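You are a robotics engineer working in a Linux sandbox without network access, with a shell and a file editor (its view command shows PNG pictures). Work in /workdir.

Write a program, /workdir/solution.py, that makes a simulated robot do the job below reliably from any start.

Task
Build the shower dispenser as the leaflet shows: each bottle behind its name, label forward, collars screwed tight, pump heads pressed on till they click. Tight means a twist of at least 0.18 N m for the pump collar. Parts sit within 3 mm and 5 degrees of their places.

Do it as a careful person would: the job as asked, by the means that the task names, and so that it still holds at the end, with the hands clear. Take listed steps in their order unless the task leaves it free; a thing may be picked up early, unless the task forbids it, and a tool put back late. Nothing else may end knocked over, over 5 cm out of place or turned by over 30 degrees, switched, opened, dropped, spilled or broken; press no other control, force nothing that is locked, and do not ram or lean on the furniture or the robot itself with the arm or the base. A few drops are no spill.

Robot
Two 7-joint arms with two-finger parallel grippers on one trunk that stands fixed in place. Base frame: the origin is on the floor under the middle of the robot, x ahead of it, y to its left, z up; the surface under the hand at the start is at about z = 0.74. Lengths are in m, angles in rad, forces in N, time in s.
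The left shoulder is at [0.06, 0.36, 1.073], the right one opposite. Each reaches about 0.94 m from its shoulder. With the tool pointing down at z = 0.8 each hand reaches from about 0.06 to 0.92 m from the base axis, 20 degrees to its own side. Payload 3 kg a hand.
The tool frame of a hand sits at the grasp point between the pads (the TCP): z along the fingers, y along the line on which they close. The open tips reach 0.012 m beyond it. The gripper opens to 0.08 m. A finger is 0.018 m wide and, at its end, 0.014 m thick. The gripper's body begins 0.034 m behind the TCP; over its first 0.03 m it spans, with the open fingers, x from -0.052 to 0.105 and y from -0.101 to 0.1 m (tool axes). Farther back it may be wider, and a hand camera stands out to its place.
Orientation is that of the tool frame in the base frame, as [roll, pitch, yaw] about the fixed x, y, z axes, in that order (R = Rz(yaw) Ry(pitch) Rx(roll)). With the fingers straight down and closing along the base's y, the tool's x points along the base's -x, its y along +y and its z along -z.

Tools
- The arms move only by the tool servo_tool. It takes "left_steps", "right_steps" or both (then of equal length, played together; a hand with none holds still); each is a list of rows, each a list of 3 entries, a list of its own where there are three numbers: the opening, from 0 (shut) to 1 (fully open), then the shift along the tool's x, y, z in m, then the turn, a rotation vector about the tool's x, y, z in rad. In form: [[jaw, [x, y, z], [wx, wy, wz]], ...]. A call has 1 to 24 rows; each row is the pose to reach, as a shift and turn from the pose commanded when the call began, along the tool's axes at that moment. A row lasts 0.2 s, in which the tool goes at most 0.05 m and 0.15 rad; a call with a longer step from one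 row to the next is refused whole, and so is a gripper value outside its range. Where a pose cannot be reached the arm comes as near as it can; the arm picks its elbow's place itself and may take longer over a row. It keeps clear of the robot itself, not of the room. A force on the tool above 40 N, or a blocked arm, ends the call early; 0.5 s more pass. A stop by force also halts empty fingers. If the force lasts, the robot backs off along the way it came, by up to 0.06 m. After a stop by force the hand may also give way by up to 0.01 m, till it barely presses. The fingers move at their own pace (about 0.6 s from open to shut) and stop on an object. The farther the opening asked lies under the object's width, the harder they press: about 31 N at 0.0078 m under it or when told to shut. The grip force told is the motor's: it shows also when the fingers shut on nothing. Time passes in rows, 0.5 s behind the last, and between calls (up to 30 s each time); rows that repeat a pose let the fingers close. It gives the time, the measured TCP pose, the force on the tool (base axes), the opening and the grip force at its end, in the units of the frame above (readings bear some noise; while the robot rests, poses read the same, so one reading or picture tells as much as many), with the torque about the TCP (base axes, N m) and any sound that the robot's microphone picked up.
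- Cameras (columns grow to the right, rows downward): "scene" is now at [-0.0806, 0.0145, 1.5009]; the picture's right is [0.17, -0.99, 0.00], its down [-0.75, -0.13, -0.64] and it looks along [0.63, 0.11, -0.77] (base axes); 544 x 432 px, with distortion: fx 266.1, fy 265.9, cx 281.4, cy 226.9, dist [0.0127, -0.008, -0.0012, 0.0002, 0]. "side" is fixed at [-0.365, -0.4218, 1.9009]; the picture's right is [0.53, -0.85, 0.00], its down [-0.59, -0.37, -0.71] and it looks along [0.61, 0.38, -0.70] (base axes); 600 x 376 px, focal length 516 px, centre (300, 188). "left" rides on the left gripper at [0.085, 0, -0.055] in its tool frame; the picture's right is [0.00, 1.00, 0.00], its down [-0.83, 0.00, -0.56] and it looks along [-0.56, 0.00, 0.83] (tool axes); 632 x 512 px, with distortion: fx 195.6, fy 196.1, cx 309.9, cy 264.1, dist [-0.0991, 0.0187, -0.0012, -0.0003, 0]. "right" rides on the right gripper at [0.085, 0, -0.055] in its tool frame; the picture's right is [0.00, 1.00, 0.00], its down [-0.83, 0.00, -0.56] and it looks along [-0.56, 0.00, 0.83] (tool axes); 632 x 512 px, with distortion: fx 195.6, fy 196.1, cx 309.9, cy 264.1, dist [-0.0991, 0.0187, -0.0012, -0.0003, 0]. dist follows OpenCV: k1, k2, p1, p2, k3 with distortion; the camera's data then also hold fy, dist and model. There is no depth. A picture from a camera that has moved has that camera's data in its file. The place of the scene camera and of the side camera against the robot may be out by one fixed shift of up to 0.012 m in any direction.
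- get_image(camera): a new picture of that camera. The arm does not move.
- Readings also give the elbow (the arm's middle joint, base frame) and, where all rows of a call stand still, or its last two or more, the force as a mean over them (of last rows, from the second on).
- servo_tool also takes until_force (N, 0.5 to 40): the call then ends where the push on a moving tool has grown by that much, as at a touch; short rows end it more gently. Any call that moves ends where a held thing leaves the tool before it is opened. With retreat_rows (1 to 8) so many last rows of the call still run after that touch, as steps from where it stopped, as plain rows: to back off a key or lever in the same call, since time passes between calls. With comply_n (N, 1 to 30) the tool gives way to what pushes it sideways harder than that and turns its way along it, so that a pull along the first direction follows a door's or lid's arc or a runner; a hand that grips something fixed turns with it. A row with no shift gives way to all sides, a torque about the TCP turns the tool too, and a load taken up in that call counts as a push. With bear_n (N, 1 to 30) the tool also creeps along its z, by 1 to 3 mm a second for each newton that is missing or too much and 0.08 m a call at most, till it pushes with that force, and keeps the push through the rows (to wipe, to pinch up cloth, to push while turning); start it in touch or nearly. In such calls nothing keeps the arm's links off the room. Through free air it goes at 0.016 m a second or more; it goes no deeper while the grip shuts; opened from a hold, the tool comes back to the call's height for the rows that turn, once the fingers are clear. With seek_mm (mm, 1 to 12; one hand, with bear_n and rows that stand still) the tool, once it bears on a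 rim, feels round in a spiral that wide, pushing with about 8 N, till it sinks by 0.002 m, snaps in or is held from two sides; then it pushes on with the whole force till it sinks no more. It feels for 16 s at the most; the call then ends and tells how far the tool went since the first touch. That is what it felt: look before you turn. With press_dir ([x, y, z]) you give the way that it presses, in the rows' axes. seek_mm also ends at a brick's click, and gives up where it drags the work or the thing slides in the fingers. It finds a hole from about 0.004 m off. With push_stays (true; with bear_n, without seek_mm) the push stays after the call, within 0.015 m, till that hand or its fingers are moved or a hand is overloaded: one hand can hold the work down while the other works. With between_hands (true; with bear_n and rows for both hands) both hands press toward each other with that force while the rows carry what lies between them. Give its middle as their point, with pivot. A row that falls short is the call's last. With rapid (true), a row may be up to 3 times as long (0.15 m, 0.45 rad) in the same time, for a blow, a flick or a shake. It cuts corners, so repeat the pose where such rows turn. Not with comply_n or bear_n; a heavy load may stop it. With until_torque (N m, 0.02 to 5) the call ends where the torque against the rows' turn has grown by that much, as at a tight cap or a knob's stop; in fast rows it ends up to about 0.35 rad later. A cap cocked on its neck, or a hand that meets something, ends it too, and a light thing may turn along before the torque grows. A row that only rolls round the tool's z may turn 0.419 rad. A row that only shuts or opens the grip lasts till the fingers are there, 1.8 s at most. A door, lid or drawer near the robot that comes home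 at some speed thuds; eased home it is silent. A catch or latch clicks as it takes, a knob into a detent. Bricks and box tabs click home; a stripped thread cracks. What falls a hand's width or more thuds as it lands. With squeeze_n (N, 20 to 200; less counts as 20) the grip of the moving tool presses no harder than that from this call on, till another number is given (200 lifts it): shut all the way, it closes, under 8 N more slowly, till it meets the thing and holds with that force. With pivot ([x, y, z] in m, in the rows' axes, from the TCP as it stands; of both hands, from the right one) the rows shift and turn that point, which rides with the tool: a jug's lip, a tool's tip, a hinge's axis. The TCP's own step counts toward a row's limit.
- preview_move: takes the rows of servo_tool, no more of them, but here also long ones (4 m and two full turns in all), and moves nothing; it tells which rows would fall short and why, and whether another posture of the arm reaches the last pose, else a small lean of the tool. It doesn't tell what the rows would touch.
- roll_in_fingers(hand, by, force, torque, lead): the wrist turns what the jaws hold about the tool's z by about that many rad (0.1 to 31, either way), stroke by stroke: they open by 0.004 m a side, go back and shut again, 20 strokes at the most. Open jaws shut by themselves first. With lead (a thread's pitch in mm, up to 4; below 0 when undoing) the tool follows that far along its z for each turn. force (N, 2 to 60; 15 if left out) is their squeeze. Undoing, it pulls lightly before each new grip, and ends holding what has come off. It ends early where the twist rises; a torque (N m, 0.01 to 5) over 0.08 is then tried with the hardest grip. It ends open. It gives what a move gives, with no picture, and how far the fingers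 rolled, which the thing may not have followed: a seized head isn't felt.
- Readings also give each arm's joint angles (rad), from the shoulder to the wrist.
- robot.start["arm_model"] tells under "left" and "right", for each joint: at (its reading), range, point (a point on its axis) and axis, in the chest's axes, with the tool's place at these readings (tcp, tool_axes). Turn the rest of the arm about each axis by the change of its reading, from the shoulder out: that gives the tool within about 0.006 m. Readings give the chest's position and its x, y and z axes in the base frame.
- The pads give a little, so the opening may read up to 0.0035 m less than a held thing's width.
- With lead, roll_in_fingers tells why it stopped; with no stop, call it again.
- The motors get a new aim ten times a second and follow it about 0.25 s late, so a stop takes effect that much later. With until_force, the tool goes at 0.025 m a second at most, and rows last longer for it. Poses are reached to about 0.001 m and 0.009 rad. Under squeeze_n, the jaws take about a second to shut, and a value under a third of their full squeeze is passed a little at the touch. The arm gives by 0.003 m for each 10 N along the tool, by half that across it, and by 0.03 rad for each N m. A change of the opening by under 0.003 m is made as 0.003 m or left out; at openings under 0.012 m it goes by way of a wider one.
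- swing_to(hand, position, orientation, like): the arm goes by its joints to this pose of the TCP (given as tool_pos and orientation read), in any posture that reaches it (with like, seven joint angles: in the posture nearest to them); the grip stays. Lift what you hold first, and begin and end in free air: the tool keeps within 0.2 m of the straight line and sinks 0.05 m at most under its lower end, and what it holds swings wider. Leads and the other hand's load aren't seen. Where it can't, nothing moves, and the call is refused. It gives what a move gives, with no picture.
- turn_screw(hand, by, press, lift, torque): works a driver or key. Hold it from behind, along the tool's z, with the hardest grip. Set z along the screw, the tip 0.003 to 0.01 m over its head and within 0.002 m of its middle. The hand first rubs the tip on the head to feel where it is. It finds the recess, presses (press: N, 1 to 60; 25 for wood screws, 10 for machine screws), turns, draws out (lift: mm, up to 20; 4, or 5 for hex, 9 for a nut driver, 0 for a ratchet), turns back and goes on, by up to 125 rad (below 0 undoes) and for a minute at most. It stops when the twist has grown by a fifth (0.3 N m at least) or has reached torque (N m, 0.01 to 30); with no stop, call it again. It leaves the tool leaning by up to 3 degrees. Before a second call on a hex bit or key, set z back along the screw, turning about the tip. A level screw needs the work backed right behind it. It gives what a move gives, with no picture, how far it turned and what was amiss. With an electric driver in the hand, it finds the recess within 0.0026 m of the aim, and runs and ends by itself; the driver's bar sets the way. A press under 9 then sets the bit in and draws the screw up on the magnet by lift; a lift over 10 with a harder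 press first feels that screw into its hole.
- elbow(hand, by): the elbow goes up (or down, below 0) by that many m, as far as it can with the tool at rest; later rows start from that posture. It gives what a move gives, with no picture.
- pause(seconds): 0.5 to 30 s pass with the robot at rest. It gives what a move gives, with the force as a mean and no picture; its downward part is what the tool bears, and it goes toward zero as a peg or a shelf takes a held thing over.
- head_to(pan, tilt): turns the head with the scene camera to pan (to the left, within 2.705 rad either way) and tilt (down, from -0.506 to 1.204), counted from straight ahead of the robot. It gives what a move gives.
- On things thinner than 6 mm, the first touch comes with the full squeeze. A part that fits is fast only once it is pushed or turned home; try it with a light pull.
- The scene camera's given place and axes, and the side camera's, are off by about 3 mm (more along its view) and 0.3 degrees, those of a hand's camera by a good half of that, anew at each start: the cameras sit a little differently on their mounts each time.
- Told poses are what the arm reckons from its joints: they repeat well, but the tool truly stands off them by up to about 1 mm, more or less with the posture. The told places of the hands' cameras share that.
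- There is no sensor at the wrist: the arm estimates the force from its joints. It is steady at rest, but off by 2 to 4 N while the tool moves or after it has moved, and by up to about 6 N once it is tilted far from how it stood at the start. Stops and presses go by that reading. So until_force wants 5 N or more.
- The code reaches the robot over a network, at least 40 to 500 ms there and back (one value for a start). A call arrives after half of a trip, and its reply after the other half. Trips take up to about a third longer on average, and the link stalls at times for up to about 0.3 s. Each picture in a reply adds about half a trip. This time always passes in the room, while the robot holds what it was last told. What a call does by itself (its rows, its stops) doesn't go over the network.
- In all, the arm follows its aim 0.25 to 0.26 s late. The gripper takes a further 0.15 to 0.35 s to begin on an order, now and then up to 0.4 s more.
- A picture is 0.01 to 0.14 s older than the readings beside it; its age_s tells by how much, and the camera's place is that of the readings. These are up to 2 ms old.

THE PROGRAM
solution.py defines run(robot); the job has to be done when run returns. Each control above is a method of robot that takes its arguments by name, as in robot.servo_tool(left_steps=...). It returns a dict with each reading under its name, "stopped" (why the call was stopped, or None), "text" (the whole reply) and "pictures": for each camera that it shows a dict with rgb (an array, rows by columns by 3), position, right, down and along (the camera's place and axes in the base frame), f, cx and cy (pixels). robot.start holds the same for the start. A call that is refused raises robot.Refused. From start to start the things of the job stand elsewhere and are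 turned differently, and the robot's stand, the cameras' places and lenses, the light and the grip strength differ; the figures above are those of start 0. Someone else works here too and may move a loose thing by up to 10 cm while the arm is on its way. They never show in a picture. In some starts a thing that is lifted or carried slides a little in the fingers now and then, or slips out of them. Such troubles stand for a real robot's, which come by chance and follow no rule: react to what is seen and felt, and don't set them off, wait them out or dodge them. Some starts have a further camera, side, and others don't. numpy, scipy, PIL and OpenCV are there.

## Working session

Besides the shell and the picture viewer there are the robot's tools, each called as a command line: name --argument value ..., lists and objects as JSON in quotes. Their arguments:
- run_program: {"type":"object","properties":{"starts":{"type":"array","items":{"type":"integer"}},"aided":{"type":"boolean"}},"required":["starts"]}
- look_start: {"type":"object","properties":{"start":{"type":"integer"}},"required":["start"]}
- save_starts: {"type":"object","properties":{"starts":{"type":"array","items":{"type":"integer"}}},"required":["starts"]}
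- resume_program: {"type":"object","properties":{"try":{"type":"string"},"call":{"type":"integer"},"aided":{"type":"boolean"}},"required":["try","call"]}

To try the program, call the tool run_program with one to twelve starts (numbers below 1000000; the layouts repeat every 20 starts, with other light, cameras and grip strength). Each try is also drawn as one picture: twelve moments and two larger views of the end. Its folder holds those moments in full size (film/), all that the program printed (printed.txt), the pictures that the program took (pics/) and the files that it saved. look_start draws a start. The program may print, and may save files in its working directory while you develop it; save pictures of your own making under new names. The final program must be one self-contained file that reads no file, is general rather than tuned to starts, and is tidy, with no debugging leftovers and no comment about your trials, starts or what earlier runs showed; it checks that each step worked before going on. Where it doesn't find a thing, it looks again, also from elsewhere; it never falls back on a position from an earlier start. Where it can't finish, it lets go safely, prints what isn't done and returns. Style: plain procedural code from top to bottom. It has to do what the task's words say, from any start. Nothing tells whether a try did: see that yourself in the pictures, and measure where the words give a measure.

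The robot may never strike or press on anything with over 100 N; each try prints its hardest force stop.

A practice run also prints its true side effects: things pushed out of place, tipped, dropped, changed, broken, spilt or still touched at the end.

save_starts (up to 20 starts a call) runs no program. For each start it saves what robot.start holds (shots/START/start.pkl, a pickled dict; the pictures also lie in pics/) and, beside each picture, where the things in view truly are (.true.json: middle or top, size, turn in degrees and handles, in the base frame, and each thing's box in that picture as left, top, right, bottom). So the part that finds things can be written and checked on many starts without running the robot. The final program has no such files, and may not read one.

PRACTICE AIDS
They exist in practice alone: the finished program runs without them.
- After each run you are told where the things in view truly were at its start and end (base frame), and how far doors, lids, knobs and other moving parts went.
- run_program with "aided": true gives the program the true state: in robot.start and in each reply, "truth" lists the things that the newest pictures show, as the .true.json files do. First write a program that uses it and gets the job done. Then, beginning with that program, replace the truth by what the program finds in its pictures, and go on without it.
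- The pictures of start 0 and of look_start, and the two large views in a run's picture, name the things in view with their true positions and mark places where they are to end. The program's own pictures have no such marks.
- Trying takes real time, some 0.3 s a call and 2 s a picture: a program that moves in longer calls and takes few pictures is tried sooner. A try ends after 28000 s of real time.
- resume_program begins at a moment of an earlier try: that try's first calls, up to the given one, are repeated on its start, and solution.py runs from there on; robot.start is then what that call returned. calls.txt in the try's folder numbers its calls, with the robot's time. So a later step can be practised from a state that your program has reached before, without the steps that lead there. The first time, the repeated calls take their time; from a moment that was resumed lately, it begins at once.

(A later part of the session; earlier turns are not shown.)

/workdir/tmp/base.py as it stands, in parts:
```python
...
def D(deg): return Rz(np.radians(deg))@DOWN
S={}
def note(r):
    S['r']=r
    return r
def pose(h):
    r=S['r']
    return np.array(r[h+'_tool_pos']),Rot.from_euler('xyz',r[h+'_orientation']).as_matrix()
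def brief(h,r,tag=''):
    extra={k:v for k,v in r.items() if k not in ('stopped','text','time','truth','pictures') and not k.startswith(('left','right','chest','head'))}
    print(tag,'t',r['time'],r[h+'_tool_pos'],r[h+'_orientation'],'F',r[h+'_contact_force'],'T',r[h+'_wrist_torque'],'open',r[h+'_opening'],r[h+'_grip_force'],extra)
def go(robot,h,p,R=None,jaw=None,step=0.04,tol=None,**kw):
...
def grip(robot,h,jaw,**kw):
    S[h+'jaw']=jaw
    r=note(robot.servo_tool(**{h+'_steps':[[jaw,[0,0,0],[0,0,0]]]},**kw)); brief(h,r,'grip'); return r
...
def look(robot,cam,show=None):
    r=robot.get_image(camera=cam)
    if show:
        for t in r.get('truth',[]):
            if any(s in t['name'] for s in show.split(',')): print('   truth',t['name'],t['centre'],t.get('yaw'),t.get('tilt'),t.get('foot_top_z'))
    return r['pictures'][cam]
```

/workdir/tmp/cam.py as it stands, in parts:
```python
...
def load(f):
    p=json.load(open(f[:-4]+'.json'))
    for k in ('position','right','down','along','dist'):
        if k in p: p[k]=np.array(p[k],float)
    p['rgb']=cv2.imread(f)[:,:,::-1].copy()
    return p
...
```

```bash
cd /workdir; grep -v -e "0.436, -0.075" -e "0.467, -0.184" -e "0.169, 0.851" -e "0.031, 0.851" runs/009_start0/printed.txt | cut -c1-260
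```

```text
grip t 253.7 [0.5602, 0.0994, 0.8807] [3.14, 0.002, -1.613] F [-1.6, -1.4, 1.0] T [0.22, -0.3, -0.1] open 0.048 0.1 {}
    err mm [ 0.4 -0.7  0.1] mrad [ 1.5942  1.9987 -1.5942]
grip t 263.4 [0.4448, -0.1417, 0.7662] [3.14, -0.002, 3.14] F [-0.8, -1.0, -1.9] T [-0.01, -0.05, -0.11] open 0.0204 31.1 {}
lift t 265.1 [0.4441, -0.1411, 0.9501] [3.14, -0.002, 3.14] F [-1.3, -0.2, 0.1] T [-0.07, -0.17, -0.01] open 0.0204 30.6 {}
   truth pump head [0.436, -0.141, 0.945] -90.0 0 [0.936, 0.954]
    err mm [ 0.1 -0.3  0.2] mrad [ 1.5927 -0.0013 -1.5927]
above t 268.4 [0.5601, 0.0997, 0.9222] [3.14, 0.0, 3.14] F [1.7, -1.7, -0.9] T [0.26, 0.29, -0.04] open 0.0204 31.0 {}
   truth dispenser pump [0.56, 0.1, 0.851] -93.0 0 [0.799, 0.903]
   truth pump head [0.551, 0.1, 0.917] -90.0 0 [0.908, 0.926]
STOP stopped in row 1 (right hand): the force on the tool changed by as much as was asked; the 
down t 270.1 [0.5601, 0.1, 0.9144] [3.14, -0.002, 3.14] F [-1.9, -0.3, -2.6] T [0.06, -0.31, -0.02] open 0.0204 30.8 {'stopped in row 1 (right hand)': "the force on the tool changed by as much as was asked; the commanded pose now lies on the row's line, as far
   truth dispenser pump [0.56, 0.1, 0.851] -94.0 0 [0.799, 0.903]
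   truth pump head [0.551, 0.1, 0.909] -90.0 0 [0.9, 0.918]
push t 271.1 [0.5603, 0.1001, 0.9145] [3.138, 0.0, 3.14] F [-0.8, -0.2, -1.0] T [0.08, -0.21, -0.06] open 0.0204 30.6 {}
push t 272.0 [0.5603, 0.1001, 0.9144] [3.138, 0.0, 3.14] F [-1.2, -0.5, 1.9] T [0.07, -0.2, -0.07] open 0.0204 31.5 {}
push t 272.9 [0.5603, 0.1001, 0.9144] [3.138, 0.0, 3.14] F [-1.4, -0.8, 4.3] T [0.04, -0.19, -0.07] open 0.0204 31.9 {}
   truth dispenser pump [0.56, 0.1, 0.851] -94.0 0 [0.799, 0.903]
   truth pump head [0.552, 0.1, 0.909] -90.0 0 [0.9, 0.918]
push t 274.0 [0.5604, 0.1002, 0.9144] [3.138, 0.0, 3.14] F [-1.7, -1.1, 5.9] T [0.06, -0.19, -0.08] open 0.0204 31.0 {}
push t 274.9 [0.5605, 0.1004, 0.9144] [3.138, 0.002, 3.14] F [-2.1, -1.7, 7.8] T [0.04, -0.18, -0.08] open 0.0204 31.4 {}
push t 275.8 [0.5602, 0.1004, 0.9143] [3.138, 0.002, 3.14] F [-0.8, -2.3, 9.2] T [0.11, -0.1, -0.08] open 0.0204 30.9 {}
   truth dispenser pump [0.56, 0.1, 0.851] -94.0 0 [0.799, 0.903]
   truth pump head [0.552, 0.1, 0.909] -90.0 0 [0.9, 0.918]
push t 276.9 [0.5606, 0.1006, 0.9141] [3.138, 0.002, 3.14] F [-2.4, -2.3, 9.9] T [0.05, -0.14, -0.04] open 0.0204 31.3 {}
push t 277.8 [0.5603, 0.1002, 0.914] [3.136, 0.003, 3.14] F [-2.6, -1.3, 9.6] T [0.08, -0.19, -0.03] open 0.0204 30.5 {}
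push t 278.7 [0.5602, 0.1005, 0.9137] [3.136, 0.003, 3.14] F [-2.4, -2.3, 11.8] T [0.0, -0.2, 0.02] open 0.0204 31.0 {}
   truth dispenser pump [0.56, 0.1, 0.851] -94.0 0 [0.799, 0.903]
   truth pump head [0.552, 0.101, 0.908] -90.0 0 [0.899, 0.917]
push t 279.8 [0.5608, 0.1002, 0.9134] [3.136, 0.003, 3.14] F [-3.5, -2.6, 13.4] T [0.0, -0.09, 0.05] open 0.0204 30.6 {}
push t 280.7 [0.5606, 0.1005, 0.9133] [3.136, 0.003, 3.14] F [-2.5, -3.1, 13.8] T [-0.06, -0.02, 0.04] open 0.0204 31.1 {}
push t 281.6 [0.5606, 0.1003, 0.9129] [3.135, 0.005, 3.14] F [-2.5, -3.7, 14.4] T [0.12, -0.04, 0.09] open 0.0204 30.5 {}
   truth dispenser pump [0.561, 0.1, 0.851] -95.0 0 [0.799, 0.903]
   truth pump head [0.552, 0.101, 0.907] -90.0 0 [0.898, 0.917]
grip t 284.1 [0.5604, 0.1002, 0.913] [3.136, 0.004, 3.14] F [-0.2, -1.1, -1.0] T [0.08, 0.0, 0.08] open 0.0402 0.0 {}
   truth dispenser pump [0.56, 0.1, 0.851] -95.0 0 [0.799, 0.903]
   truth pump head [0.552, 0.1, 0.907] -90.0 0 [0.898, 0.917]
```

```bash
cd /workdir; tail -22 runs/009_start0/calls.txt | tr '\n' ';'
cat tmp/base.py > solution.py; cat >> solution.py <<'E'
def run(robot):
    note(robot.start)
    h='right'
    S[h+'jaw']=0
    p,R=pose(h)
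    for k in range(16):
        r=go(robot,h,p-[0,0,0.0015*(k+1)],R); brief(h,r,'push')
        if k%3==2: look(robot,h,'head,dispenser pump')
        if r[h+'_contact_force'][2]>30: break
    print(r['text'])
    grip(robot,h,0.5)
    go(robot,h,[0.56,0.1,0.95],D(0))
    look(robot,h,'head,dispenser pump')
    go(robot,h,[0.52,0.1,0.93],D(0),jaw=1)
    look(robot,h)
E
```

```text
159 268.6 s get_image;160 270.1 s servo_tool;161 270.2 s get_image;162 271.1 s servo_tool;163 272.0 s servo_tool;164 272.9 s servo_tool;165 273.1 s get_image;166 274.0 s servo_tool;167 274.9 s servo_tool;168 275.8 s servo_tool;169 276.0 s get_image;170 276.9 s servo_tool;171 277.8 s servo_tool;172 278.7 s servo_tool;173 278.9 s get_image;174 279.8 s servo_tool;175 280.7 s servo_tool;176 281.6 s servo_tool;177 281.8 s get_image;178 284.1 s servo_tool;179 285.2 s servo_tool;180 285.4 s get_image;
```

resume_program --try "009_start0" --call 177 --aided true

```text
start 0: the program ran to its end; ended at 298 s after 19 calls; force stops 0; side effects: none; picture: runs/010_start0/film.png
truly, at the start (base frame, m): locking bar middle [0.42, 0.1, 0.764], turned -90.0 degrees; square shampoo bottle middle [0.534, 0.339, 0.81], turned -100.0 degrees; dispenser pump middle [0.62, -0.08, 0.808], turned -90.0 degrees; square conditioner bottle middle [0.62, 0.28, 0.81], turned -90.0 degrees; dispenser pump middle [0.62, -0.14, 0.808], turned -90.0 degrees; square shower gel bottle middle [0.602, 0.388, 0.81], turned 88.0 degrees; dispenser pump middle [0.62, -0.2, 0.808], turned -90.0 degrees; pump collar middle [0.53, -0.075, 0.759], turned -90.0 degrees; pump head middle [0.436, -0.075, 0.761], turned -90.0 degrees; pump collar middle [0.53, -0.141, 0.759], turned -90.0 degrees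; pump head middle [0.436, -0.141, 0.761], turned -90.0 degrees; pump collar middle [0.53, -0.207, 0.759], turned -90.0 degrees; pump head middle [0.467, -0.184, 0.761], turned 123.0 degrees; letter flap of flat 7 middle [0.662, -0.496, 1.04], turned to -0.0 degrees (shut 0.0, open 80.0); letter box door of flat 7 middle [0.662, -0.496, 1.007], turned to 0.0 degrees (shut 0.0, open 88.0); letter box lock of flat 7 middle [0.562, -0.51, 0.99], turned to 0.0 degrees (shut 0.0, open 90.0)
truly, at the end (base frame, m): locking bar middle [0.561, 0.1, 0.858], turned -90.0 degrees; square shampoo bottle middle [0.56, 0.169, 0.817], turned -90.0 degrees; dispenser pump middle [0.559, 0.169, 0.851], turned -90.0 degrees; square conditioner bottle middle [0.561, 0.101, 0.817], turned -90.0 degrees; dispenser pump middle [0.56, 0.1, 0.851], turned -95.0 degrees; square shower gel bottle middle [0.56, 0.032, 0.817], turned -91.0 degrees; dispenser pump middle [0.559, 0.031, 0.851], turned -90.0 degrees; pump collar middle [0.53, -0.075, 0.759], turned -90.0 degrees; pump head middle [0.436, -0.075, 0.761], turned -90.0 degrees; pump collar middle [0.561, 0.101, 0.873], turned -169.0 degrees; pump head middle [0.552, 0.1, 0.904], turned -90.0 degrees; pump collar middle [0.53, -0.207, 0.759], turned -90.0 degrees; pump head middle [0.467, -0.184, 0.761], turned 123.0 degrees; dispenser caddy middle [0.56, 0.1, 0.817], turned -90.0 degrees; grey work board middle [0.53, 0.1, 0.786], turned -90.0 degrees; shower dispenser leaflet middle [0.871, -0.001, 0.873], turned -93.0 degrees
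truly, parts that move: letter flap of flat 7 turns from 0 (shut) to 80 (open) degrees: -0 at the start, -0 to -0 on the way, -0 at the end; letter box door of flat 7 turns from 0 (shut) to 88 (open) degrees: 0 at the start, 0 to 0 on the way, 0 at the end; letter box lock of flat 7 turns from 0 (shut) to 90 (open) degrees: 0 at the start, 0 to 0 on the way, 0 at the end; letter box door of flat 8 turns from 0 (shut) to 88 (open) degrees: 0 at the start, 0 to 0 on the way, 0 at the end
 [0.752, 0.77]
   truth pump head [0.552, 0.101, 0.904] -90.0 0 [0.895, 0.913]
   truth pump head [0.467, -0.184, 0.761] 123.0 0 [0.752, 0.77]
push t 288.6 [0.5612, 0.1008, 0.906] [3.136, 0.007, 3.14] F [-3.4, -5.3, 22.2] T [0.02, 0.13, 0.03] open 0.0204 31.2 {}
push t 289.5 [0.5612, 0.1008, 0.906] [3.135, 0.007, 3.14] F [-4.0, -5.7, 24.0] T [0.02, 0.14, 0.03] open 0.0204 30.9 {}
push t 290.4 [0.5613, 0.1008, 0.906] [3.135, 0.007, 3.14] F [-5.1, -7.4, 28.1] T [0.12, 0.12, 0.0] open 0.0204 31.1 {}
   truth dispenser pump [0.559, 0.169, 0.851] -90.0 0 [0.799, 0.903]
   truth dispenser pump [0.561, 0.101, 0.851] -95.0 0 [0.799, 0.903]
   truth dispenser pump [0.559, 0.031, 0.851] -90.0 0 [0.799, 0.903]
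   truth pump head [0.436, -0.075, 0.761] -90.0 0 [0.752, 0.77]
   truth pump head [0.552, 0.101, 0.904] -90.0 0 [0.895, 0.913]
   truth pump head [0.467, -0.184, 0.761] 123.0 0 [0.752, 0.77]
push t 291.5 [0.5611, 0.1008, 0.906] [3.135, 0.009, 3.14] F [-4.0, -7.3, 29.7] T [0.1, 0.1, 0.01] open 0.0204 31.0 {}
push t 292.3 [0.5612, 0.1009, 0.906] [3.135, 0.009, 3.14] F [-5.2, -7.8, 32.9] T [0.06, 0.03, 0.02] open 0.0204 31.1 {}
time: 292.3
left_tool_pos: [0.4497, 0.2996, 0.9997]
left_orientation: [-3.136, -0.004, 3.14]
left_contact_force: [-0.5, -3.4, -0.3]
left_wrist_torque: [0.33, -0.18, -0.07]
left_opening: 0.0558
left_grip_force: 0.1
left_joint angles: [0.072, -0.365, 0.08, 2.655, 0.047, 0.853, 0.113]
left_elbow: [0.0241, 0.3557, 1.3981]
right_tool_pos: [0.5612, 0.1009, 0.906]
right_orientation: [3.135, 0.009, 3.14]
right_contact_force: [-5.2, -7.8, 32.9]
right_wrist_torque: [0.06, 0.03, 0.02]
right_opening: 0.0204
right_grip_force: 31.1
right_joint angles: [0.478, 0.604, 0.307, 1.676, -0.225, 0.885, 0.878]
right_elbow: [0.265, -0.225, 1.288]
right joints allow a turn about the tool's z of: [1.571, -4.887]
chest position: [-0.0007, -0.0003, 1.073]
chest axes: [[1.0, 0.0, 0.0007], [0.0, 1.0, 0.0003], [-0.0007, -0.0003, 1.0]]
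head pan, tilt: [0.173, 0.873]
grip t 294.4 [0.5618, 0.1006, 0.9061] [3.135, 0.009, 3.14] F [0.4, -2.5, -0.9] T [0.17, 0.05, -0.07] open 0.0396 0.1 {}
   truth dispenser pump [0.559, 0.169, 0.851] -90.0 0 [0.799, 0.903]
   truth dispenser pump [0.56, 0.1, 0.851] -95.0 0 [0.799, 0.903]
   truth dispenser pump [0.559, 0.031, 0.851] -90.0 0 [0.799, 0.903]
   truth pump head [0.436, -0.075, 0.761] -90.0 0 [0.752, 0.77]
   truth pump head [0.552, 0.1, 0.904] -90.0 0 [0.895, 0.913]
   truth pump head [0.467, -0.184, 0.761] 123.0 0 [0.752, 0.77]
```

```bash
cd /workdir; grep -v -e "0.436, -0.075" -e "0.467, -0.184" -e "0.169, 0.851" -e "0.031, 0.851" runs/010_start0/printed.txt | cut -c1-260
```

```text
push t 282.9 [0.5604, 0.1003, 0.909] [3.136, 0.003, 3.14] F [-0.5, -2.9, 13.2] T [0.22, 0.11, 0.03] open 0.0204 31.3 {'heard': 'snap'}
push t 283.7 [0.5604, 0.1005, 0.909] [3.138, 0.003, 3.14] F [-1.1, -4.5, 15.3] T [0.16, 0.12, 0.03] open 0.0204 31.4 {}
push t 284.6 [0.5605, 0.1004, 0.909] [3.136, 0.005, 3.14] F [-1.6, -4.0, 18.5] T [0.15, 0.13, 0.03] open 0.0204 31.2 {}
   truth dispenser pump [0.561, 0.1, 0.851] -95.0 0 [0.799, 0.903]
   truth pump head [0.552, 0.101, 0.904] -90.0 0 [0.895, 0.913]
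push t 285.7 [0.5606, 0.1004, 0.9089] [3.136, 0.005, 3.14] F [-2.0, -4.2, 20.3] T [0.18, 0.13, 0.04] open 0.0204 31.0 {}
push t 286.6 [0.5608, 0.1005, 0.9079] [3.135, 0.007, 3.14] F [-2.7, -2.9, 20.4] T [-0.03, -0.04, 0.0] open 0.0204 31.5 {}
push t 287.5 [0.5611, 0.1009, 0.906] [3.136, 0.007, 3.14] F [-2.6, -5.8, 19.9] T [0.04, 0.09, 0.04] open 0.0204 31.0 {}
   truth dispenser pump [0.561, 0.101, 0.851] -95.0 0 [0.799, 0.903]
   truth pump head [0.552, 0.101, 0.904] -90.0 0 [0.895, 0.913]
push t 288.6 [0.5612, 0.1008, 0.906] [3.136, 0.007, 3.14] F [-3.4, -5.3, 22.2] T [0.02, 0.13, 0.03] open 0.0204 31.2 {}
push t 289.5 [0.5612, 0.1008, 0.906] [3.135, 0.007, 3.14] F [-4.0, -5.7, 24.0] T [0.02, 0.14, 0.03] open 0.0204 30.9 {}
push t 290.4 [0.5613, 0.1008, 0.906] [3.135, 0.007, 3.14] F [-5.1, -7.4, 28.1] T [0.12, 0.12, 0.0] open 0.0204 31.1 {}
   truth dispenser pump [0.561, 0.101, 0.851] -95.0 0 [0.799, 0.903]
   truth pump head [0.552, 0.101, 0.904] -90.0 0 [0.895, 0.913]
push t 291.5 [0.5611, 0.1008, 0.906] [3.135, 0.009, 3.14] F [-4.0, -7.3, 29.7] T [0.1, 0.1, 0.01] open 0.0204 31.0 {}
push t 292.3 [0.5612, 0.1009, 0.906] [3.135, 0.009, 3.14] F [-5.2, -7.8, 32.9] T [0.06, 0.03, 0.02] open 0.0204 31.1 {}
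time: 292.3
left_tool_pos: [0.4497, 0.2996, 0.9997]
left_orientation: [-3.136, -0.004, 3.14]
left_contact_force: [-0.5, -3.4, -0.3]
left_wrist_torque: [0.33, -0.18, -0.07]
left_opening: 0.0558
left_grip_force: 0.1
left_joint angles: [0.072, -0.365, 0.08, 2.655, 0.047, 0.853, 0.113]
left_elbow: [0.0241, 0.3557, 1.3981]
right_tool_pos: [0.5612, 0.1009, 0.906]
right_orientation: [3.135, 0.009, 3.14]
right_contact_force: [-5.2, -7.8, 32.9]
right_wrist_torque: [0.06, 0.03, 0.02]
right_opening: 0.0204
right_grip_force: 31.1
right_joint angles: [0.478, 0.604, 0.307, 1.676, -0.225, 0.885, 0.878]
right_elbow: [0.265, -0.225, 1.288]
right joints allow a turn about the tool's z of: [1.571, -4.887]
chest position: [-0.0007, -0.0003, 1.073]
chest axes: [[1.0, 0.0, 0.0007], [0.0, 1.0, 0.0003], [-0.0007, -0.0003, 1.0]]
head pan, tilt: [0.173, 0.873]
grip t 294.4 [0.5618, 0.1006, 0.9061] [3.135, 0.009, 3.14] F [0.4, -2.5, -0.9] T [0.17, 0.05, -0.07] open 0.0396 0.1 {}
   truth dispenser pump [0.56, 0.1, 0.851] -95.0 0 [0.799, 0.903]
   truth pump head [0.552, 0.1, 0.904] -90.0 0 [0.895, 0.913]
```

```bash
cd /workdir; cat > tmp/mount.py <<'E'
import pickle,numpy as np,cv2
from scipy.spatial.transform import Rotation as Rot
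np.set_printoptions(precision=2,suppress=True,linewidth=200)
crops=[]
for s in range(20):
    d=pickle.load(open(f'shots/{s}/start.pkl','rb'))
    out=[]
    for h in ('left','right'):
        p=d['pictures'][h]; R=Rot.from_euler('xyz',d[h+'_orientation']).as_matrix()
        out+=[R.T@(p['position']-d[h+'_tool_pos'])*1000, R.T@p['along']*1000]
        if s<6:
            im=p['rgb'][300:420,120:500][::-1,::-1,::-1]
            crops.append(cv2.resize(im,None,fx=2.6,fy=2.6,interpolation=cv2.INTER_CUBIC))
    print(s,*out)
cv2.imwrite('tmp/a.png',np.vstack([np.hstack(crops[i:i+2]) for i in range(0,len(crops),2)]))
E
python3 tmp/mount.py
```

```text
0 [ 84.4   -0.51 -54.  ] [-562.8    -0.41  826.6 ] [ 84.9   -0.16 -54.5 ] [-562.7     0.57  826.7 ]
1 [ 84.6   -0.54 -53.8 ] [-563.     -1.62  826.4 ] [ 84.9  -0.6 -54.3] [-563.     -0.34  826.4 ]
2 [ 84.51  -0.56 -54.03] [-561.56   -0.59  827.38] [ 84.81  -0.13 -54.43] [-562.65   -1.82  826.68]
3 [ 84.4   -0.18 -54.  ] [-562.3     0.02  827.  ] [ 84.8   -0.52 -54.4 ] [-563.2    -0.46  826.4 ]
4 [ 84.2   -0.49 -54.  ] [-562.9    -1.09  826.5 ] [ 84.9   -0.42 -54.6 ] [-562.4    -1.76  826.9 ]
5 [ 84.6   -0.68 -54.1 ] [-563.4     0.16  826.2 ] [ 84.85  -0.32 -54.72] [-562.63   -0.06  826.74]
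6 [ 84.7   -0.61 -54.2 ] [-561.6     0.76  827.4 ] [ 84.9   -0.23 -54.9 ] [-561.9    0.9  827.2]
7 [ 84.1   -0.52 -54.2 ] [-563.8    -0.72  826.  ] [ 85.    -0.26 -54.7 ] [-564.7     0.77  825.4 ]
8 [ 84.6  -0.2 -54.1] [-563.4     0.06  826.2 ] [ 84.8   -0.33 -54.6 ] [-563.5   -0.7  826.1]
9 [ 84.5   -0.47 -54.1 ] [-562.6   -1.8  826.8] [ 84.8   -0.21 -54.7 ] [-562.3    -2.01  827.  ]
10 [ 84.4   -0.47 -54.  ] [-562.8   -0.1  826.6] [ 84.9   -0.53 -54.7 ] [-562.7    -0.62  826.7 ]
11 [ 84.4  -0.5 -54. ] [-561.7     0.74  827.3 ] [ 84.91  -0.44 -54.33] [-562.56    0.37  826.78]
12 [ 84.6   -0.62 -54.3 ] [-560.9    -0.12  827.8 ] [ 84.8   -0.68 -54.5 ] [-561.      1.36  827.8 ]
13 [ 84.5   -0.82 -54.  ] [-563.2    -0.86  826.4 ] [ 84.9   -0.42 -54.5 ] [-562.6    -1.82  826.7 ]
14 [ 84.4   -0.37 -54.2 ] [-562.3   -0.7  826.9] [ 84.9   -0.28 -54.5 ] [-562.1     1.32  827.1 ]
15 [ 84.5   -0.44 -54.  ] [-562.7    -0.67  826.7 ] [ 85.2  -0.3 -54.4] [-562.6     0.09  826.7 ]
16 [ 84.4   -0.58 -54.3 ] [-562.6    -0.38  826.7 ] [ 84.8   -0.22 -54.5 ] [-562.9    -2.52  826.5 ]
17 [ 84.49  -0.62 -54.17] [-561.14   -1.82  827.72] [ 85.    -0.04 -54.9 ] [-561.7    -0.37  827.3 ]
18 [ 84.5   -0.52 -53.9 ] [-560.5    -2.26  828.1 ] [ 84.78  -0.46 -54.64] [-559.18   -2.51  829.04]
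19 [ 84.5   -0.95 -54.2 ] [-562.5    -0.62  826.9 ] [ 85.1  -0.4 -54.5] [-562.     0.4  827.1]
```

View /workdir/tmp/a.png

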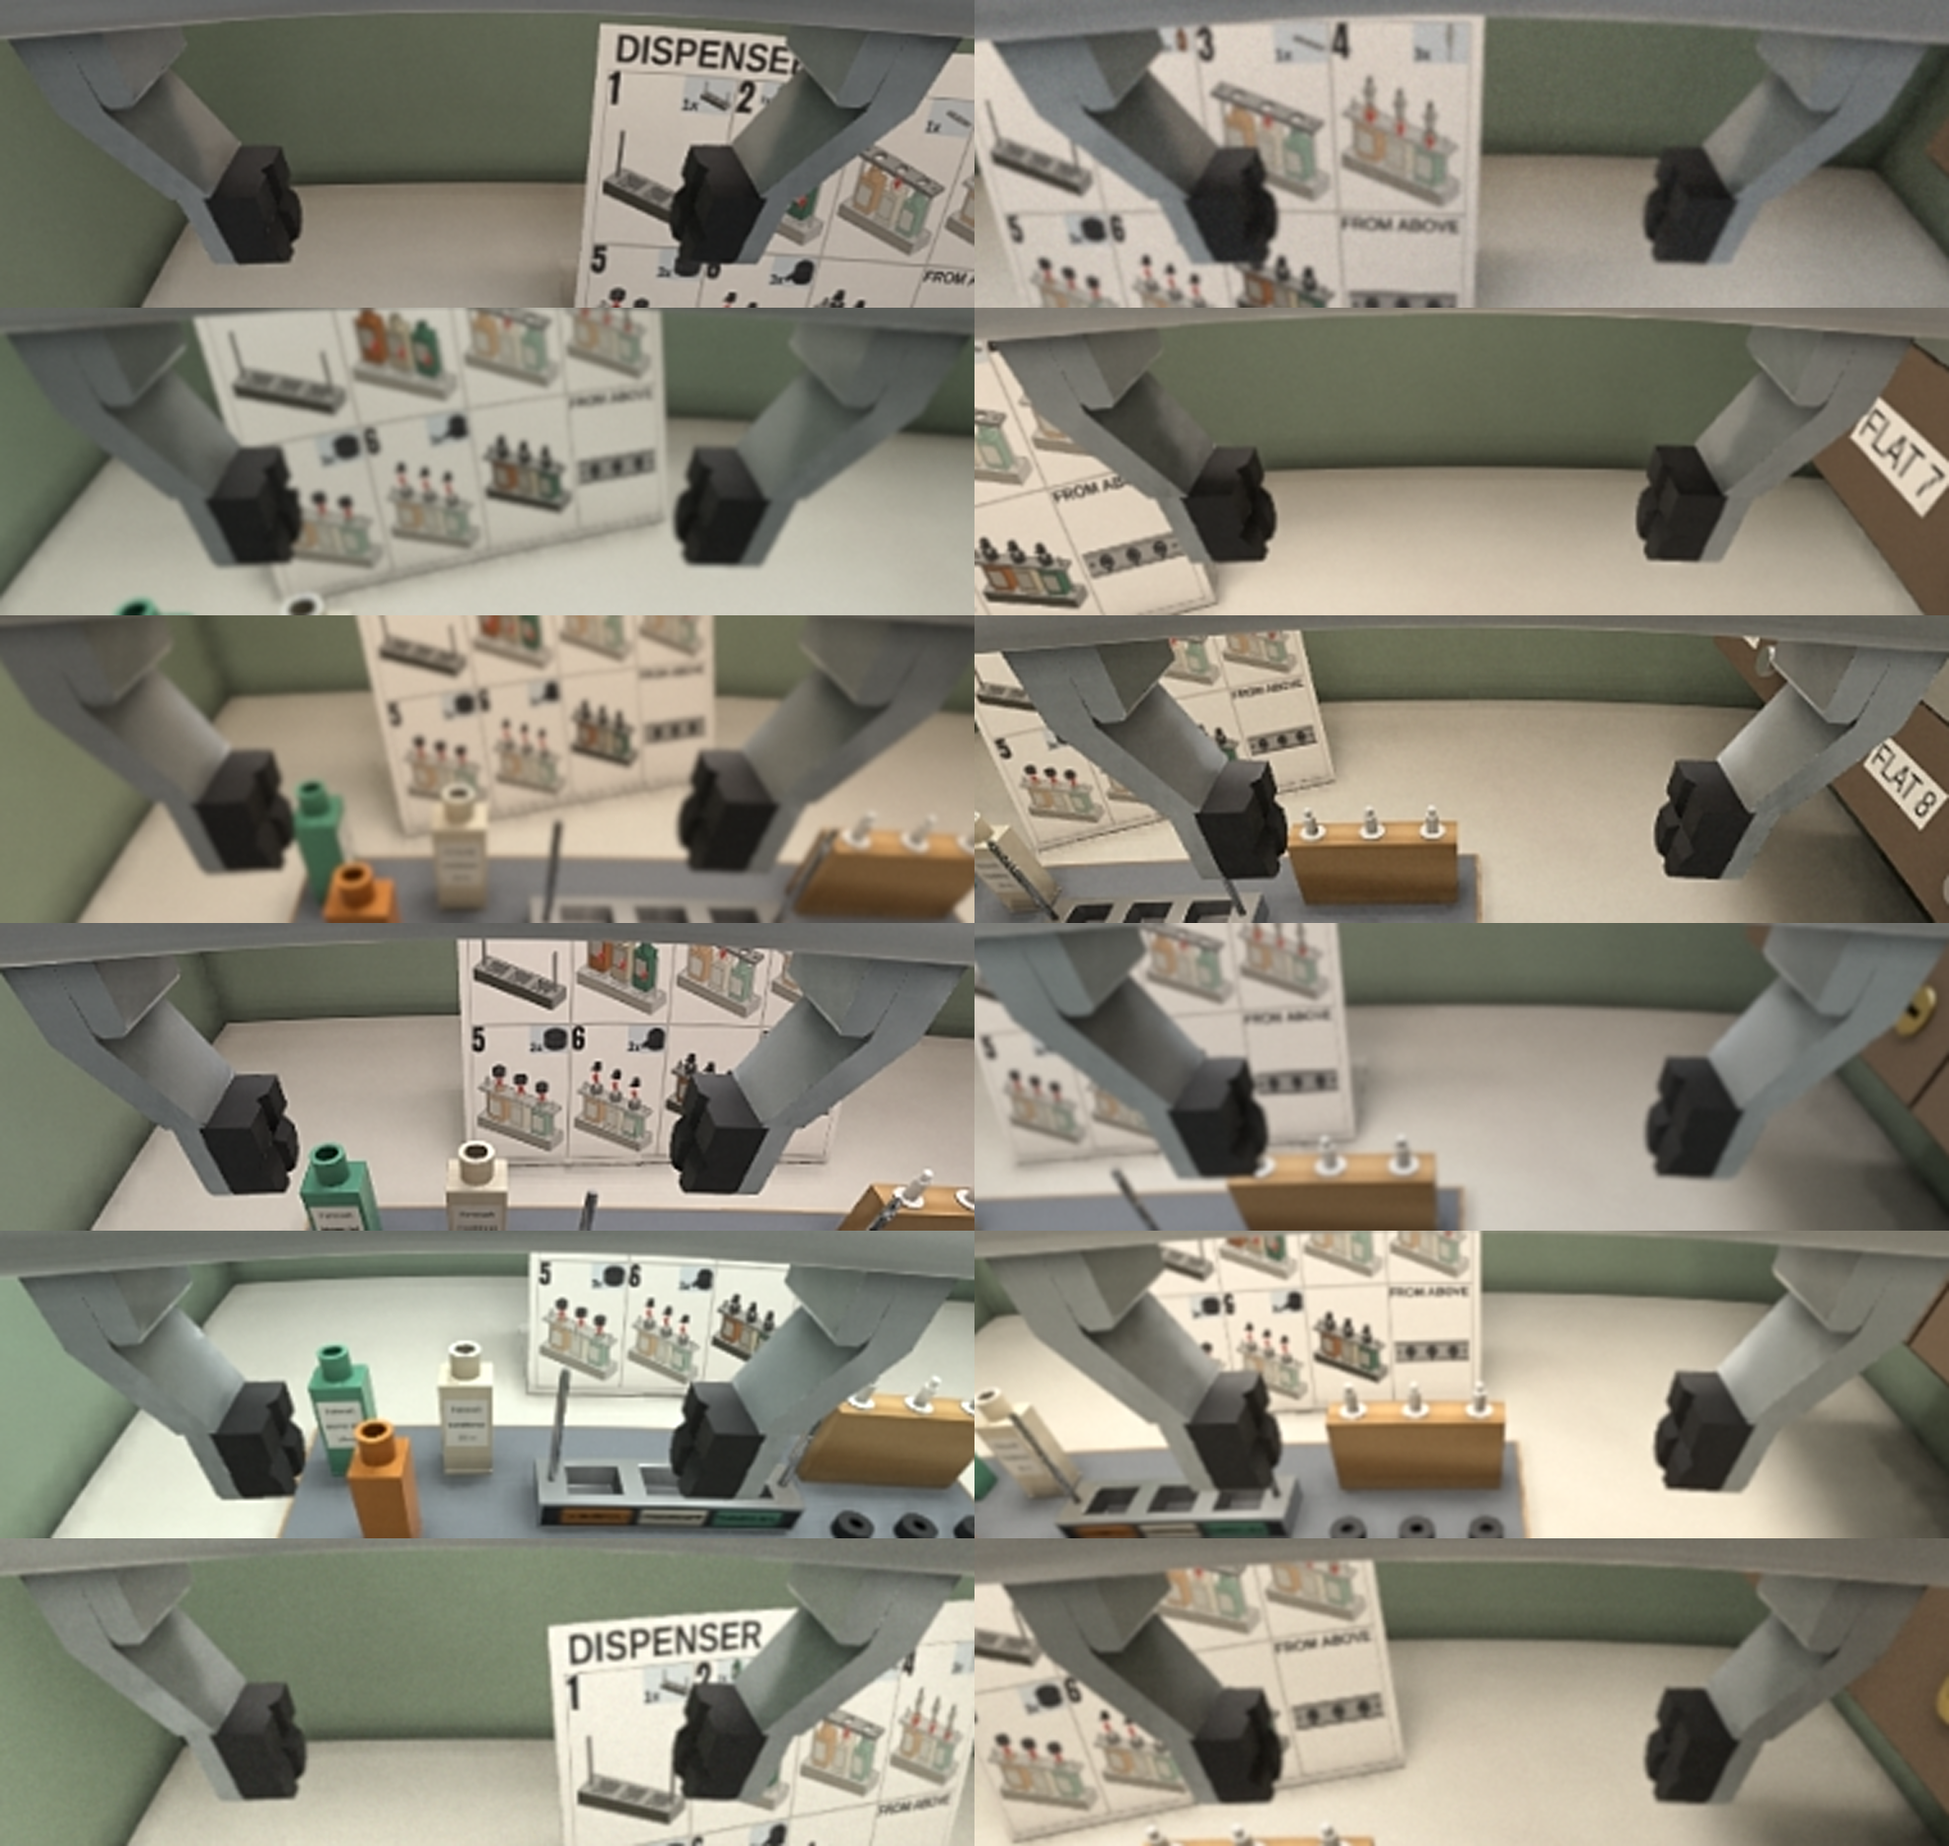

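```bash
cd /workdir; df -h . | tail -1
cat tmp/base.py > solution.py; cat >> solution.py <<'E'
LOG=[]
def shot(robot,h,tag):
    r=robot.get_image(camera=h); p=dict(r['pictures'][h])
    s=S['r']
    LOG.append(dict(tag=tag,hand=h,pic=p,pos=s[h+'_tool_pos'],ori=s[h+'_orientation'],opening=s[h+'_opening'],joints=s[h+'_joint angles'],elbow=s[h+'_elbow'],truth=r.get('truth')))
    print(tag,s[h+'_tool_pos'],s[h+'_orientation'],s[h+'_joint angles'],s[h+'_elbow'])
def run(robot):
    note(robot.start)
    T=robot.start['truth']
    C=np.array([t for t in T if t['name']=='locking bar'][0]['centre'])+[0.14,0,0]; C[2]=0
    for h in ('left','right'):
        s=robot.start
        LOG.append(dict(tag='start',hand=h,pic=s['pictures'][h],pos=s[h+'_tool_pos'],ori=s[h+'_orientation'],opening=0.08,joints=s[h+'_joint angles'],truth=T,C=C))
    go(robot,'right',C+[-0.15,-0.28,1.05],D(0))
    h='left'
    for tag,p,ps in [('c1',(-0.08,0,0.93),0),('c2',(0,0.02,0.93),-90),('c3',(-0.03,0.05,0.93),-150),('b2',(0,0.24,0.96),-90),('b1',(-0.03,0.24,0.96),0)]:
        go(robot,h,C+p,D(ps)); shot(robot,h,tag)
    for t in T:
        if 'bottle' in t['name']:
            ps=(t['yaw']+90-45+135)%180-135
            go(robot,h,[t['centre'][0],t['centre'][1],0.90],D(ps)); shot(robot,h,t['name'])
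    go(robot,h,C+[-0.15,0.28,1.05],D(0))
    h='right'
    for tag,p,ps in [('c1',(-0.08,0,0.93),0),('c2',(-0.03,-0.03,0.93),90),('c3',(-0.04,-0.05,0.93),150),('p',(0.06,-0.24,0.90),90),('s1',(-0.04,-0.24,0.92),0),('s2',(-0.03,-0.24,0.81),0),('s3',(-0.115,-0.24,0.80),0)]:
        go(robot,h,C+p,D(ps)); shot(robot,h,tag)
    pickle.dump(LOG,open('log.pkl','wb'))
E
```

```text
/dev/vda        252G  1.5G   80G   2% /
```

run_program --starts '[1,2,3,4,5,9,10,18]' --aided true

```text
start 1: the program ran to its end; ended at 37 s after 32 calls; force stops 0; side effects: none; picture: runs/011_start1/film.png
truly, at the start (base frame, m): locking bar middle [0.47, 0.15, 0.764], turned -90.0 degrees; square shampoo bottle middle [0.57, 0.4, 0.81], turned -90.0 degrees; dispenser pump middle [0.67, -0.03, 0.808], turned -90.0 degrees; square conditioner bottle middle [0.67, 0.33, 0.81], turned -90.0 degrees; dispenser pump middle [0.67, -0.09, 0.808], turned -90.0 degrees; square shower gel bottle middle [0.67, 0.44, 0.81], turned -90.0 degrees; dispenser pump middle [0.67, -0.15, 0.808], turned -90.0 degrees; pump collar middle [0.58, -0.025, 0.759], turned -90.0 degrees; pump head middle [0.486, -0.025, 0.761], turned -90.0 degrees; pump collar middle [0.58, -0.091, 0.759], turned -90.0 degrees; pump head middle [0.486, -0.091, 0.761], turned -90.0 degrees; pump collar middle [0.58, -0.157, 0.759], turned -90.0 degrees; pump head middle [0.48, -0.169, 0.761], turned -95.0 degrees; letter flap of flat 7 middle [0.712, -0.446, 1.04], turned to -0.0 degrees (shut 0.0, open 80.0); letter box door of flat 7 middle [0.712, -0.446, 1.007], turned to 0.0 degrees (shut 0.0, open 88.0); letter box lock of flat 7 middle [0.612, -0.46, 0.99], turned to 0.0 degrees (shut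 0.0, open 90.0)
truly, at the end (base frame, m): locking bar middle [0.47, 0.15, 0.764], turned -90.0 degrees; square shampoo bottle middle [0.57, 0.4, 0.81], turned -90.0 degrees; dispenser pump middle [0.67, -0.03, 0.808], turned -90.0 degrees; square conditioner bottle middle [0.67, 0.33, 0.81], turned -90.0 degrees; square shower gel bottle middle [0.67, 0.44, 0.81], turned -90.0 degrees; pump collar middle [0.58, -0.025, 0.759], turned -90.0 degrees; pump head middle [0.486, -0.025, 0.761], turned -90.0 degrees; pump collar middle [0.58, -0.091, 0.759], turned -90.0 degrees; pump head middle [0.486, -0.091, 0.761], turned -90.0 degrees; pump collar middle [0.58, -0.157, 0.759], turned -90.0 degrees; pump head middle [0.48, -0.169, 0.761], turned -95.0 degrees; grey work board middle [0.58, 0.15, 0.786], turned -90.0 degrees; dispenser caddy middle [0.61, 0.15, 0.817], turned -90.0 degrees; letter box door of flat 8 middle [0.442, -0.446, 1.007], turned to 0.0 degrees (shut 0.0, open 88.0); letter flap of flat 8 middle [0.442, -0.446, 1.04], turned to -0.0 degrees (shut 0.0, open 80.0); letter box lock of flat 8 middle [0.342, -0.46, 0.99], turned to 0.0 degrees (shut 0.0, open 90.0)
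truly, parts that move: letter flap of flat 7 turns from 0 (shut) to 80 (open) degrees: -0 at the start, -0 to -0 on the way, -0 at the end; letter box door of flat 7 turns from 0 (shut) to 88 (open) degrees: 0 at the start, 0 to 0 on the way, 0 at the end; letter box lock of flat 7 turns from 0 (shut) to 90 (open) degrees: 0 at the start, 0 to 0 on the way, 0 at the end; letter flap of flat 8 turns from 0 (shut) to 80 (open) degrees: -0 at the start, -0 to -0 on the way, -0 at the end; letter box door of flat 8 turns from 0 (shut) to 88 (open) degrees: 0 at the start, 0 to 0 on the way, 0 at the end; letter box door of flat 6 turns from 0 (shut) to 88 (open) degrees: 0 at the start, 0 to 0 on the way, 0 at the end; letter box lock of flat 8 turns from 0 (shut) to 90 (open) degrees: 0 at the start, 0 to 0 on the way, 0 at the end
c1 [0.5296, 0.1496, 0.9306] [-3.142, 0.0, -3.141] [0.255, 0.11, 0.166, 2.334, -0.03, 0.7, 0.442] [0.1681, 0.318, 1.3779]
c2 [0.6101, 0.1697, 0.9299] [-3.14, -0.003, 1.566] [0.068, 0.291, 0.274, 2.084, -0.115, 0.782, -1.164] [0.225, 0.3271, 1.3531]
c3 [0.5802, 0.1997, 0.9303] [3.141, 0.0, 0.52] [-0.099, 0.199, 0.401, 2.227, -0.115, 0.733, -2.241] [0.199, 0.342, 1.368]
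b2 [0.6096, 0.3903, 0.9601] [-3.14, 0.004, 1.574] [-0.232, 0.15, 0.178, 2.187, -0.031, 0.808, -1.602] [0.188, 0.375, 1.3729]
b1 [0.5796, 0.39, 0.9602] [-3.14, -0.002, -3.137] [-0.141, 0.07, 0.084, 2.293, -0.007, 0.78, -0.047] [0.164, 0.3679, 1.382]
square shampoo bottle [0.5704, 0.3997, 0.9002] [-3.14, -0.003, 2.347] [-0.195, 0.166, 0.117, 2.353, -0.035, 0.627, -0.846] [0.192, 0.3768, 1.3711]
square conditioner bottle [0.6696, 0.3296, 0.9002] [-3.14, -0.007, 2.351] [-0.086, 0.41, 0.143, 1.979, -0.086, 0.764, -0.682] [0.261, 0.3659, 1.33]
square shower gel bottle [0.6705, 0.4396, 0.9002] [-3.138, -0.002, 2.351] [-0.225, 0.419, 0.101, 1.962, -0.059, 0.766, -0.883] [0.26, 0.3981, 1.3281]
c1 [0.5299, 0.1492, 0.9297] [-3.138, -0.002, 3.14] [0.555, 0.616, 0.328, 1.588, -0.227, 0.979, 0.956] [0.2551, -0.2071, 1.2861]
c2 [0.5803, 0.1198, 0.93] [-3.14, -0.002, -1.566] [0.311, 0.716, 0.56, 1.503, -0.419, 1.044, -0.604] [0.294, -0.239, 1.2651]
c3 [0.5706, 0.0994, 0.9299] [3.14, 0.0, -0.523] [0.12, 0.726, 0.764, 1.602, -0.562, 1.045, -1.569] [0.306, -0.2729, 1.2698]
p [0.6702, -0.0897, 0.9] [3.14, 0.002, -1.571] [-0.047, 0.628, 0.534, 1.724, -0.389, 0.897, -0.922] [0.3052, -0.3302, 1.2869]
s1 [0.57, -0.0895, 0.9199] [3.136, 0.003, 3.14] [0.161, 0.3, 0.333, 2.114, -0.14, 0.744, 0.583] [0.2209, -0.3068, 1.3521]
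s2 [0.58, -0.0892, 0.8103] [3.136, 0.002, -3.138] [0.192, 0.548, 0.278, 2.07, -0.271, 0.552, 0.658] [0.2839, -0.2938, 1.301]
s3 [0.4949, -0.0902, 0.7994] [3.136, 0.005, -3.14] [0.244, 0.428, 0.274, 2.339, -0.29, 0.396, 0.761] [0.2522, -0.2889, 1.3282]

start 2: the program ran to its end; ended at 48 s after 32 calls; force stops 0; side effects: none; picture: runs/011_start2/film.png
truly, at the start (base frame, m): locking bar middle [0.62, 0.05, 0.764], turned -90.0 degrees; square shampoo bottle middle [0.72, 0.3, 0.81], turned -90.0 degrees; dispenser pump middle [0.82, -0.13, 0.808], turned -90.0 degrees; square conditioner bottle middle [0.82, 0.23, 0.81], turned -90.0 degrees; dispenser pump middle [0.82, -0.19, 0.808], turned -90.0 degrees; square shower gel bottle middle [0.832, 0.355, 0.81], turned 2.0 degrees; dispenser pump middle [0.82, -0.25, 0.808], turned -90.0 degrees; pump collar middle [0.73, -0.125, 0.759], turned -90.0 degrees; pump head middle [0.636, -0.125, 0.761], turned -90.0 degrees; pump collar middle [0.739, -0.184, 0.759], turned -84.0 degrees; pump head middle [0.636, -0.191, 0.761], turned -90.0 degrees; pump collar middle [0.739, -0.274, 0.759], turned -63.0 degrees; pump head middle [0.636, -0.257, 0.761], turned -90.0 degrees; letter box lock of flat 6 middle [0.492, -0.56, 1.115], turned to 0.0 degrees (shut 0.0, open 90.0); letter flap of flat 8 middle [0.592, -0.546, 1.04], turned to -0.0 degrees (shut 0.0, open 80.0); letter box door of flat 6 middle [0.592, -0.546, 1.132], turned to 0.0 degrees (shut 0.0, open 88.0)
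truly, at the end (base frame, m): locking bar middle [0.62, 0.05, 0.764], turned -90.0 degrees; square shampoo bottle middle [0.72, 0.3, 0.81], turned -90.0 degrees; dispenser pump middle [0.82, -0.13, 0.808], turned -90.0 degrees; square conditioner bottle middle [0.82, 0.23, 0.81], turned -90.0 degrees; square shower gel bottle middle [0.832, 0.355, 0.81], turned 2.0 degrees; pump collar middle [0.73, -0.125, 0.759], turned -90.0 degrees; pump head middle [0.636, -0.125, 0.761], turned -90.0 degrees; pump collar middle [0.739, -0.184, 0.759], turned -84.0 degrees; pump head middle [0.636, -0.191, 0.761], turned -90.0 degrees; pump collar middle [0.739, -0.274, 0.759], turned -63.0 degrees; pump head middle [0.636, -0.257, 0.761], turned -90.0 degrees; grey work board middle [0.73, 0.05, 0.786], turned -90.0 degrees; dispenser caddy middle [0.76, 0.05, 0.817], turned -90.0 degrees; letter box door of flat 8 middle [0.592, -0.546, 1.007], turned to 0.0 degrees (shut 0.0, open 88.0); letter box lock of flat 8 middle [0.492, -0.56, 0.99], turned to 0.0 degrees (shut 0.0, open 90.0)
truly, parts that move: letter box lock of flat 6 turns from 0 (shut) to 90 (open) degrees: 0 at the start, 0 to 0 on the way, 0 at the end; letter flap of flat 8 turns from 0 (shut) to 80 (open) degrees: -0 at the start, -0 to -0 on the way, -0 at the end; letter box door of flat 6 turns from 0 (shut) to 88 (open) degrees: 0 at the start, 0 to 0 on the way, 0 at the end; letter box door of flat 8 turns from 0 (shut) to 88 (open) degrees: 0 at the start, 0 to 0 on the way, 0 at the end; letter box lock of flat 8 turns from 0 (shut) to 90 (open) degrees: 0 at the start, 0 to 0 on the way, 0 at the end
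c1 [0.6803, 0.0505, 0.9297] [3.138, -0.003, 3.141] [0.356, 0.595, 0.131, 1.59, -0.091, 0.969, 0.515] [0.2858, 0.265, 1.2891]
c2 [0.7608, 0.0705, 0.9295] [-3.138, 0.0, 1.571] [0.159, 0.86, 0.361, 1.178, -0.295, 1.155, -1.047] [0.3418, 0.285, 1.2209]
c3 [0.7305, 0.1008, 0.93] [-3.14, -0.002, 0.522] [-0.04, 0.749, 0.545, 1.44, -0.417, 1.068, -2.032] [0.328, 0.3281, 1.2559]
b2 [0.7605, 0.2901, 0.9602] [3.14, 0.003, 1.569] [-0.176, 0.611, 0.347, 1.518, -0.225, 1.049, -1.347] [0.3058, 0.3752, 1.2871]
b1 [0.7307, 0.2892, 0.9606] [-3.14, 0.0, -3.14] [0.024, 0.492, 0.094, 1.672, -0.051, 0.981, 0.136] [0.2812, 0.3469, 1.313]
square shampoo bottle [0.72, 0.3002, 0.8995] [3.14, 0.0, 2.356] [-0.094, 0.552, 0.208, 1.758, -0.148, 0.846, -0.604] [0.2951, 0.3649, 1.3]
square conditioner bottle [0.8201, 0.2301, 0.9] [3.14, -0.002, 2.358] [0.052, 0.93, 0.194, 1.094, -0.173, 1.133, -0.541] [0.3611, 0.3279, 1.1969]
square shower gel bottle [0.8326, 0.3544, 0.8993] [3.14, -0.002, 0.819] [-0.237, 0.969, 0.412, 1.08, -0.37, 1.155, -2.164] [0.3631, 0.3989, 1.1892]
c1 [0.6806, 0.05, 0.9299] [-3.138, -0.002, 3.14] [0.447, 0.777, 0.195, 1.288, -0.157, 1.094, 0.661] [0.3051, -0.225, 1.242]
c2 [0.7309, 0.0198, 0.9304] [3.14, 0.004, -1.565] [0.265, 0.929, 0.422, 1.073, -0.354, 1.204, -0.918] [0.3389, -0.2491, 1.2021]
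c3 [0.7205, 0.0001, 0.9294] [-3.141, -0.005, -0.52] [0.124, 0.885, 0.578, 1.223, -0.483, 1.164, -1.902] [0.34, -0.2801, 1.2198]
p [0.8205, -0.1902, 0.9002] [3.14, 0.002, -1.574] [0.019, 0.995, 0.354, 1.012, -0.318, 1.183, -1.225] [0.367, -0.3251, 1.1801]
s1 [0.7205, -0.1907, 0.9199] [-3.141, 0.004, 3.138] [0.112, 0.571, 0.164, 1.662, -0.112, 0.915, 0.321] [0.2959, -0.3199, 1.295]
s2 [0.7311, -0.1899, 0.8103] [3.141, 0.002, -3.14] [0.133, 0.784, 0.134, 1.606, -0.14, 0.759, 0.328] [0.337, -0.3121, 1.2391]
s3 [0.6451, -0.1902, 0.7999] [-3.14, 0.005, -3.14] [0.145, 0.604, 0.136, 1.981, -0.148, 0.562, 0.38] [0.3024, -0.313, 1.2869]

start 3: the program ran to its end; ended at 36 s after 32 calls; force stops 0; side effects: none; picture: runs/011_start3/film.png
truly, at the start (base frame, m): locking bar middle [0.57, 0.0, 0.764], turned -90.0 degrees; square shampoo bottle middle [0.665, 0.237, 0.81], turned -69.0 degrees; dispenser pump middle [0.77, -0.18, 0.808], turned -90.0 degrees; square conditioner bottle middle [0.77, 0.18, 0.81], turned -90.0 degrees; dispenser pump middle [0.77, -0.24, 0.808], turned -90.0 degrees; square shower gel bottle middle [0.77, 0.29, 0.81], turned -90.0 degrees; dispenser pump middle [0.77, -0.3, 0.808], turned -90.0 degrees; pump collar middle [0.68, -0.175, 0.759], turned -90.0 degrees; pump head middle [0.586, -0.175, 0.761], turned -90.0 degrees; pump collar middle [0.68, -0.241, 0.759], turned -90.0 degrees; pump head middle [0.586, -0.241, 0.761], turned -90.0 degrees; pump collar middle [0.68, -0.307, 0.759], turned -90.0 degrees; pump head middle [0.586, -0.307, 0.761], turned -90.0 degrees; letter flap of flat 8 middle [0.542, -0.596, 1.04], turned to -0.0 degrees (shut 0.0, open 80.0); letter box door of flat 8 middle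 [0.542, -0.596, 1.007], turned to 0.0 degrees (shut 0.0, open 88.0); letter box door of flat 6 middle [0.542, -0.596, 1.132], turned to 0.0 degrees (shut 0.0, open 88.0)
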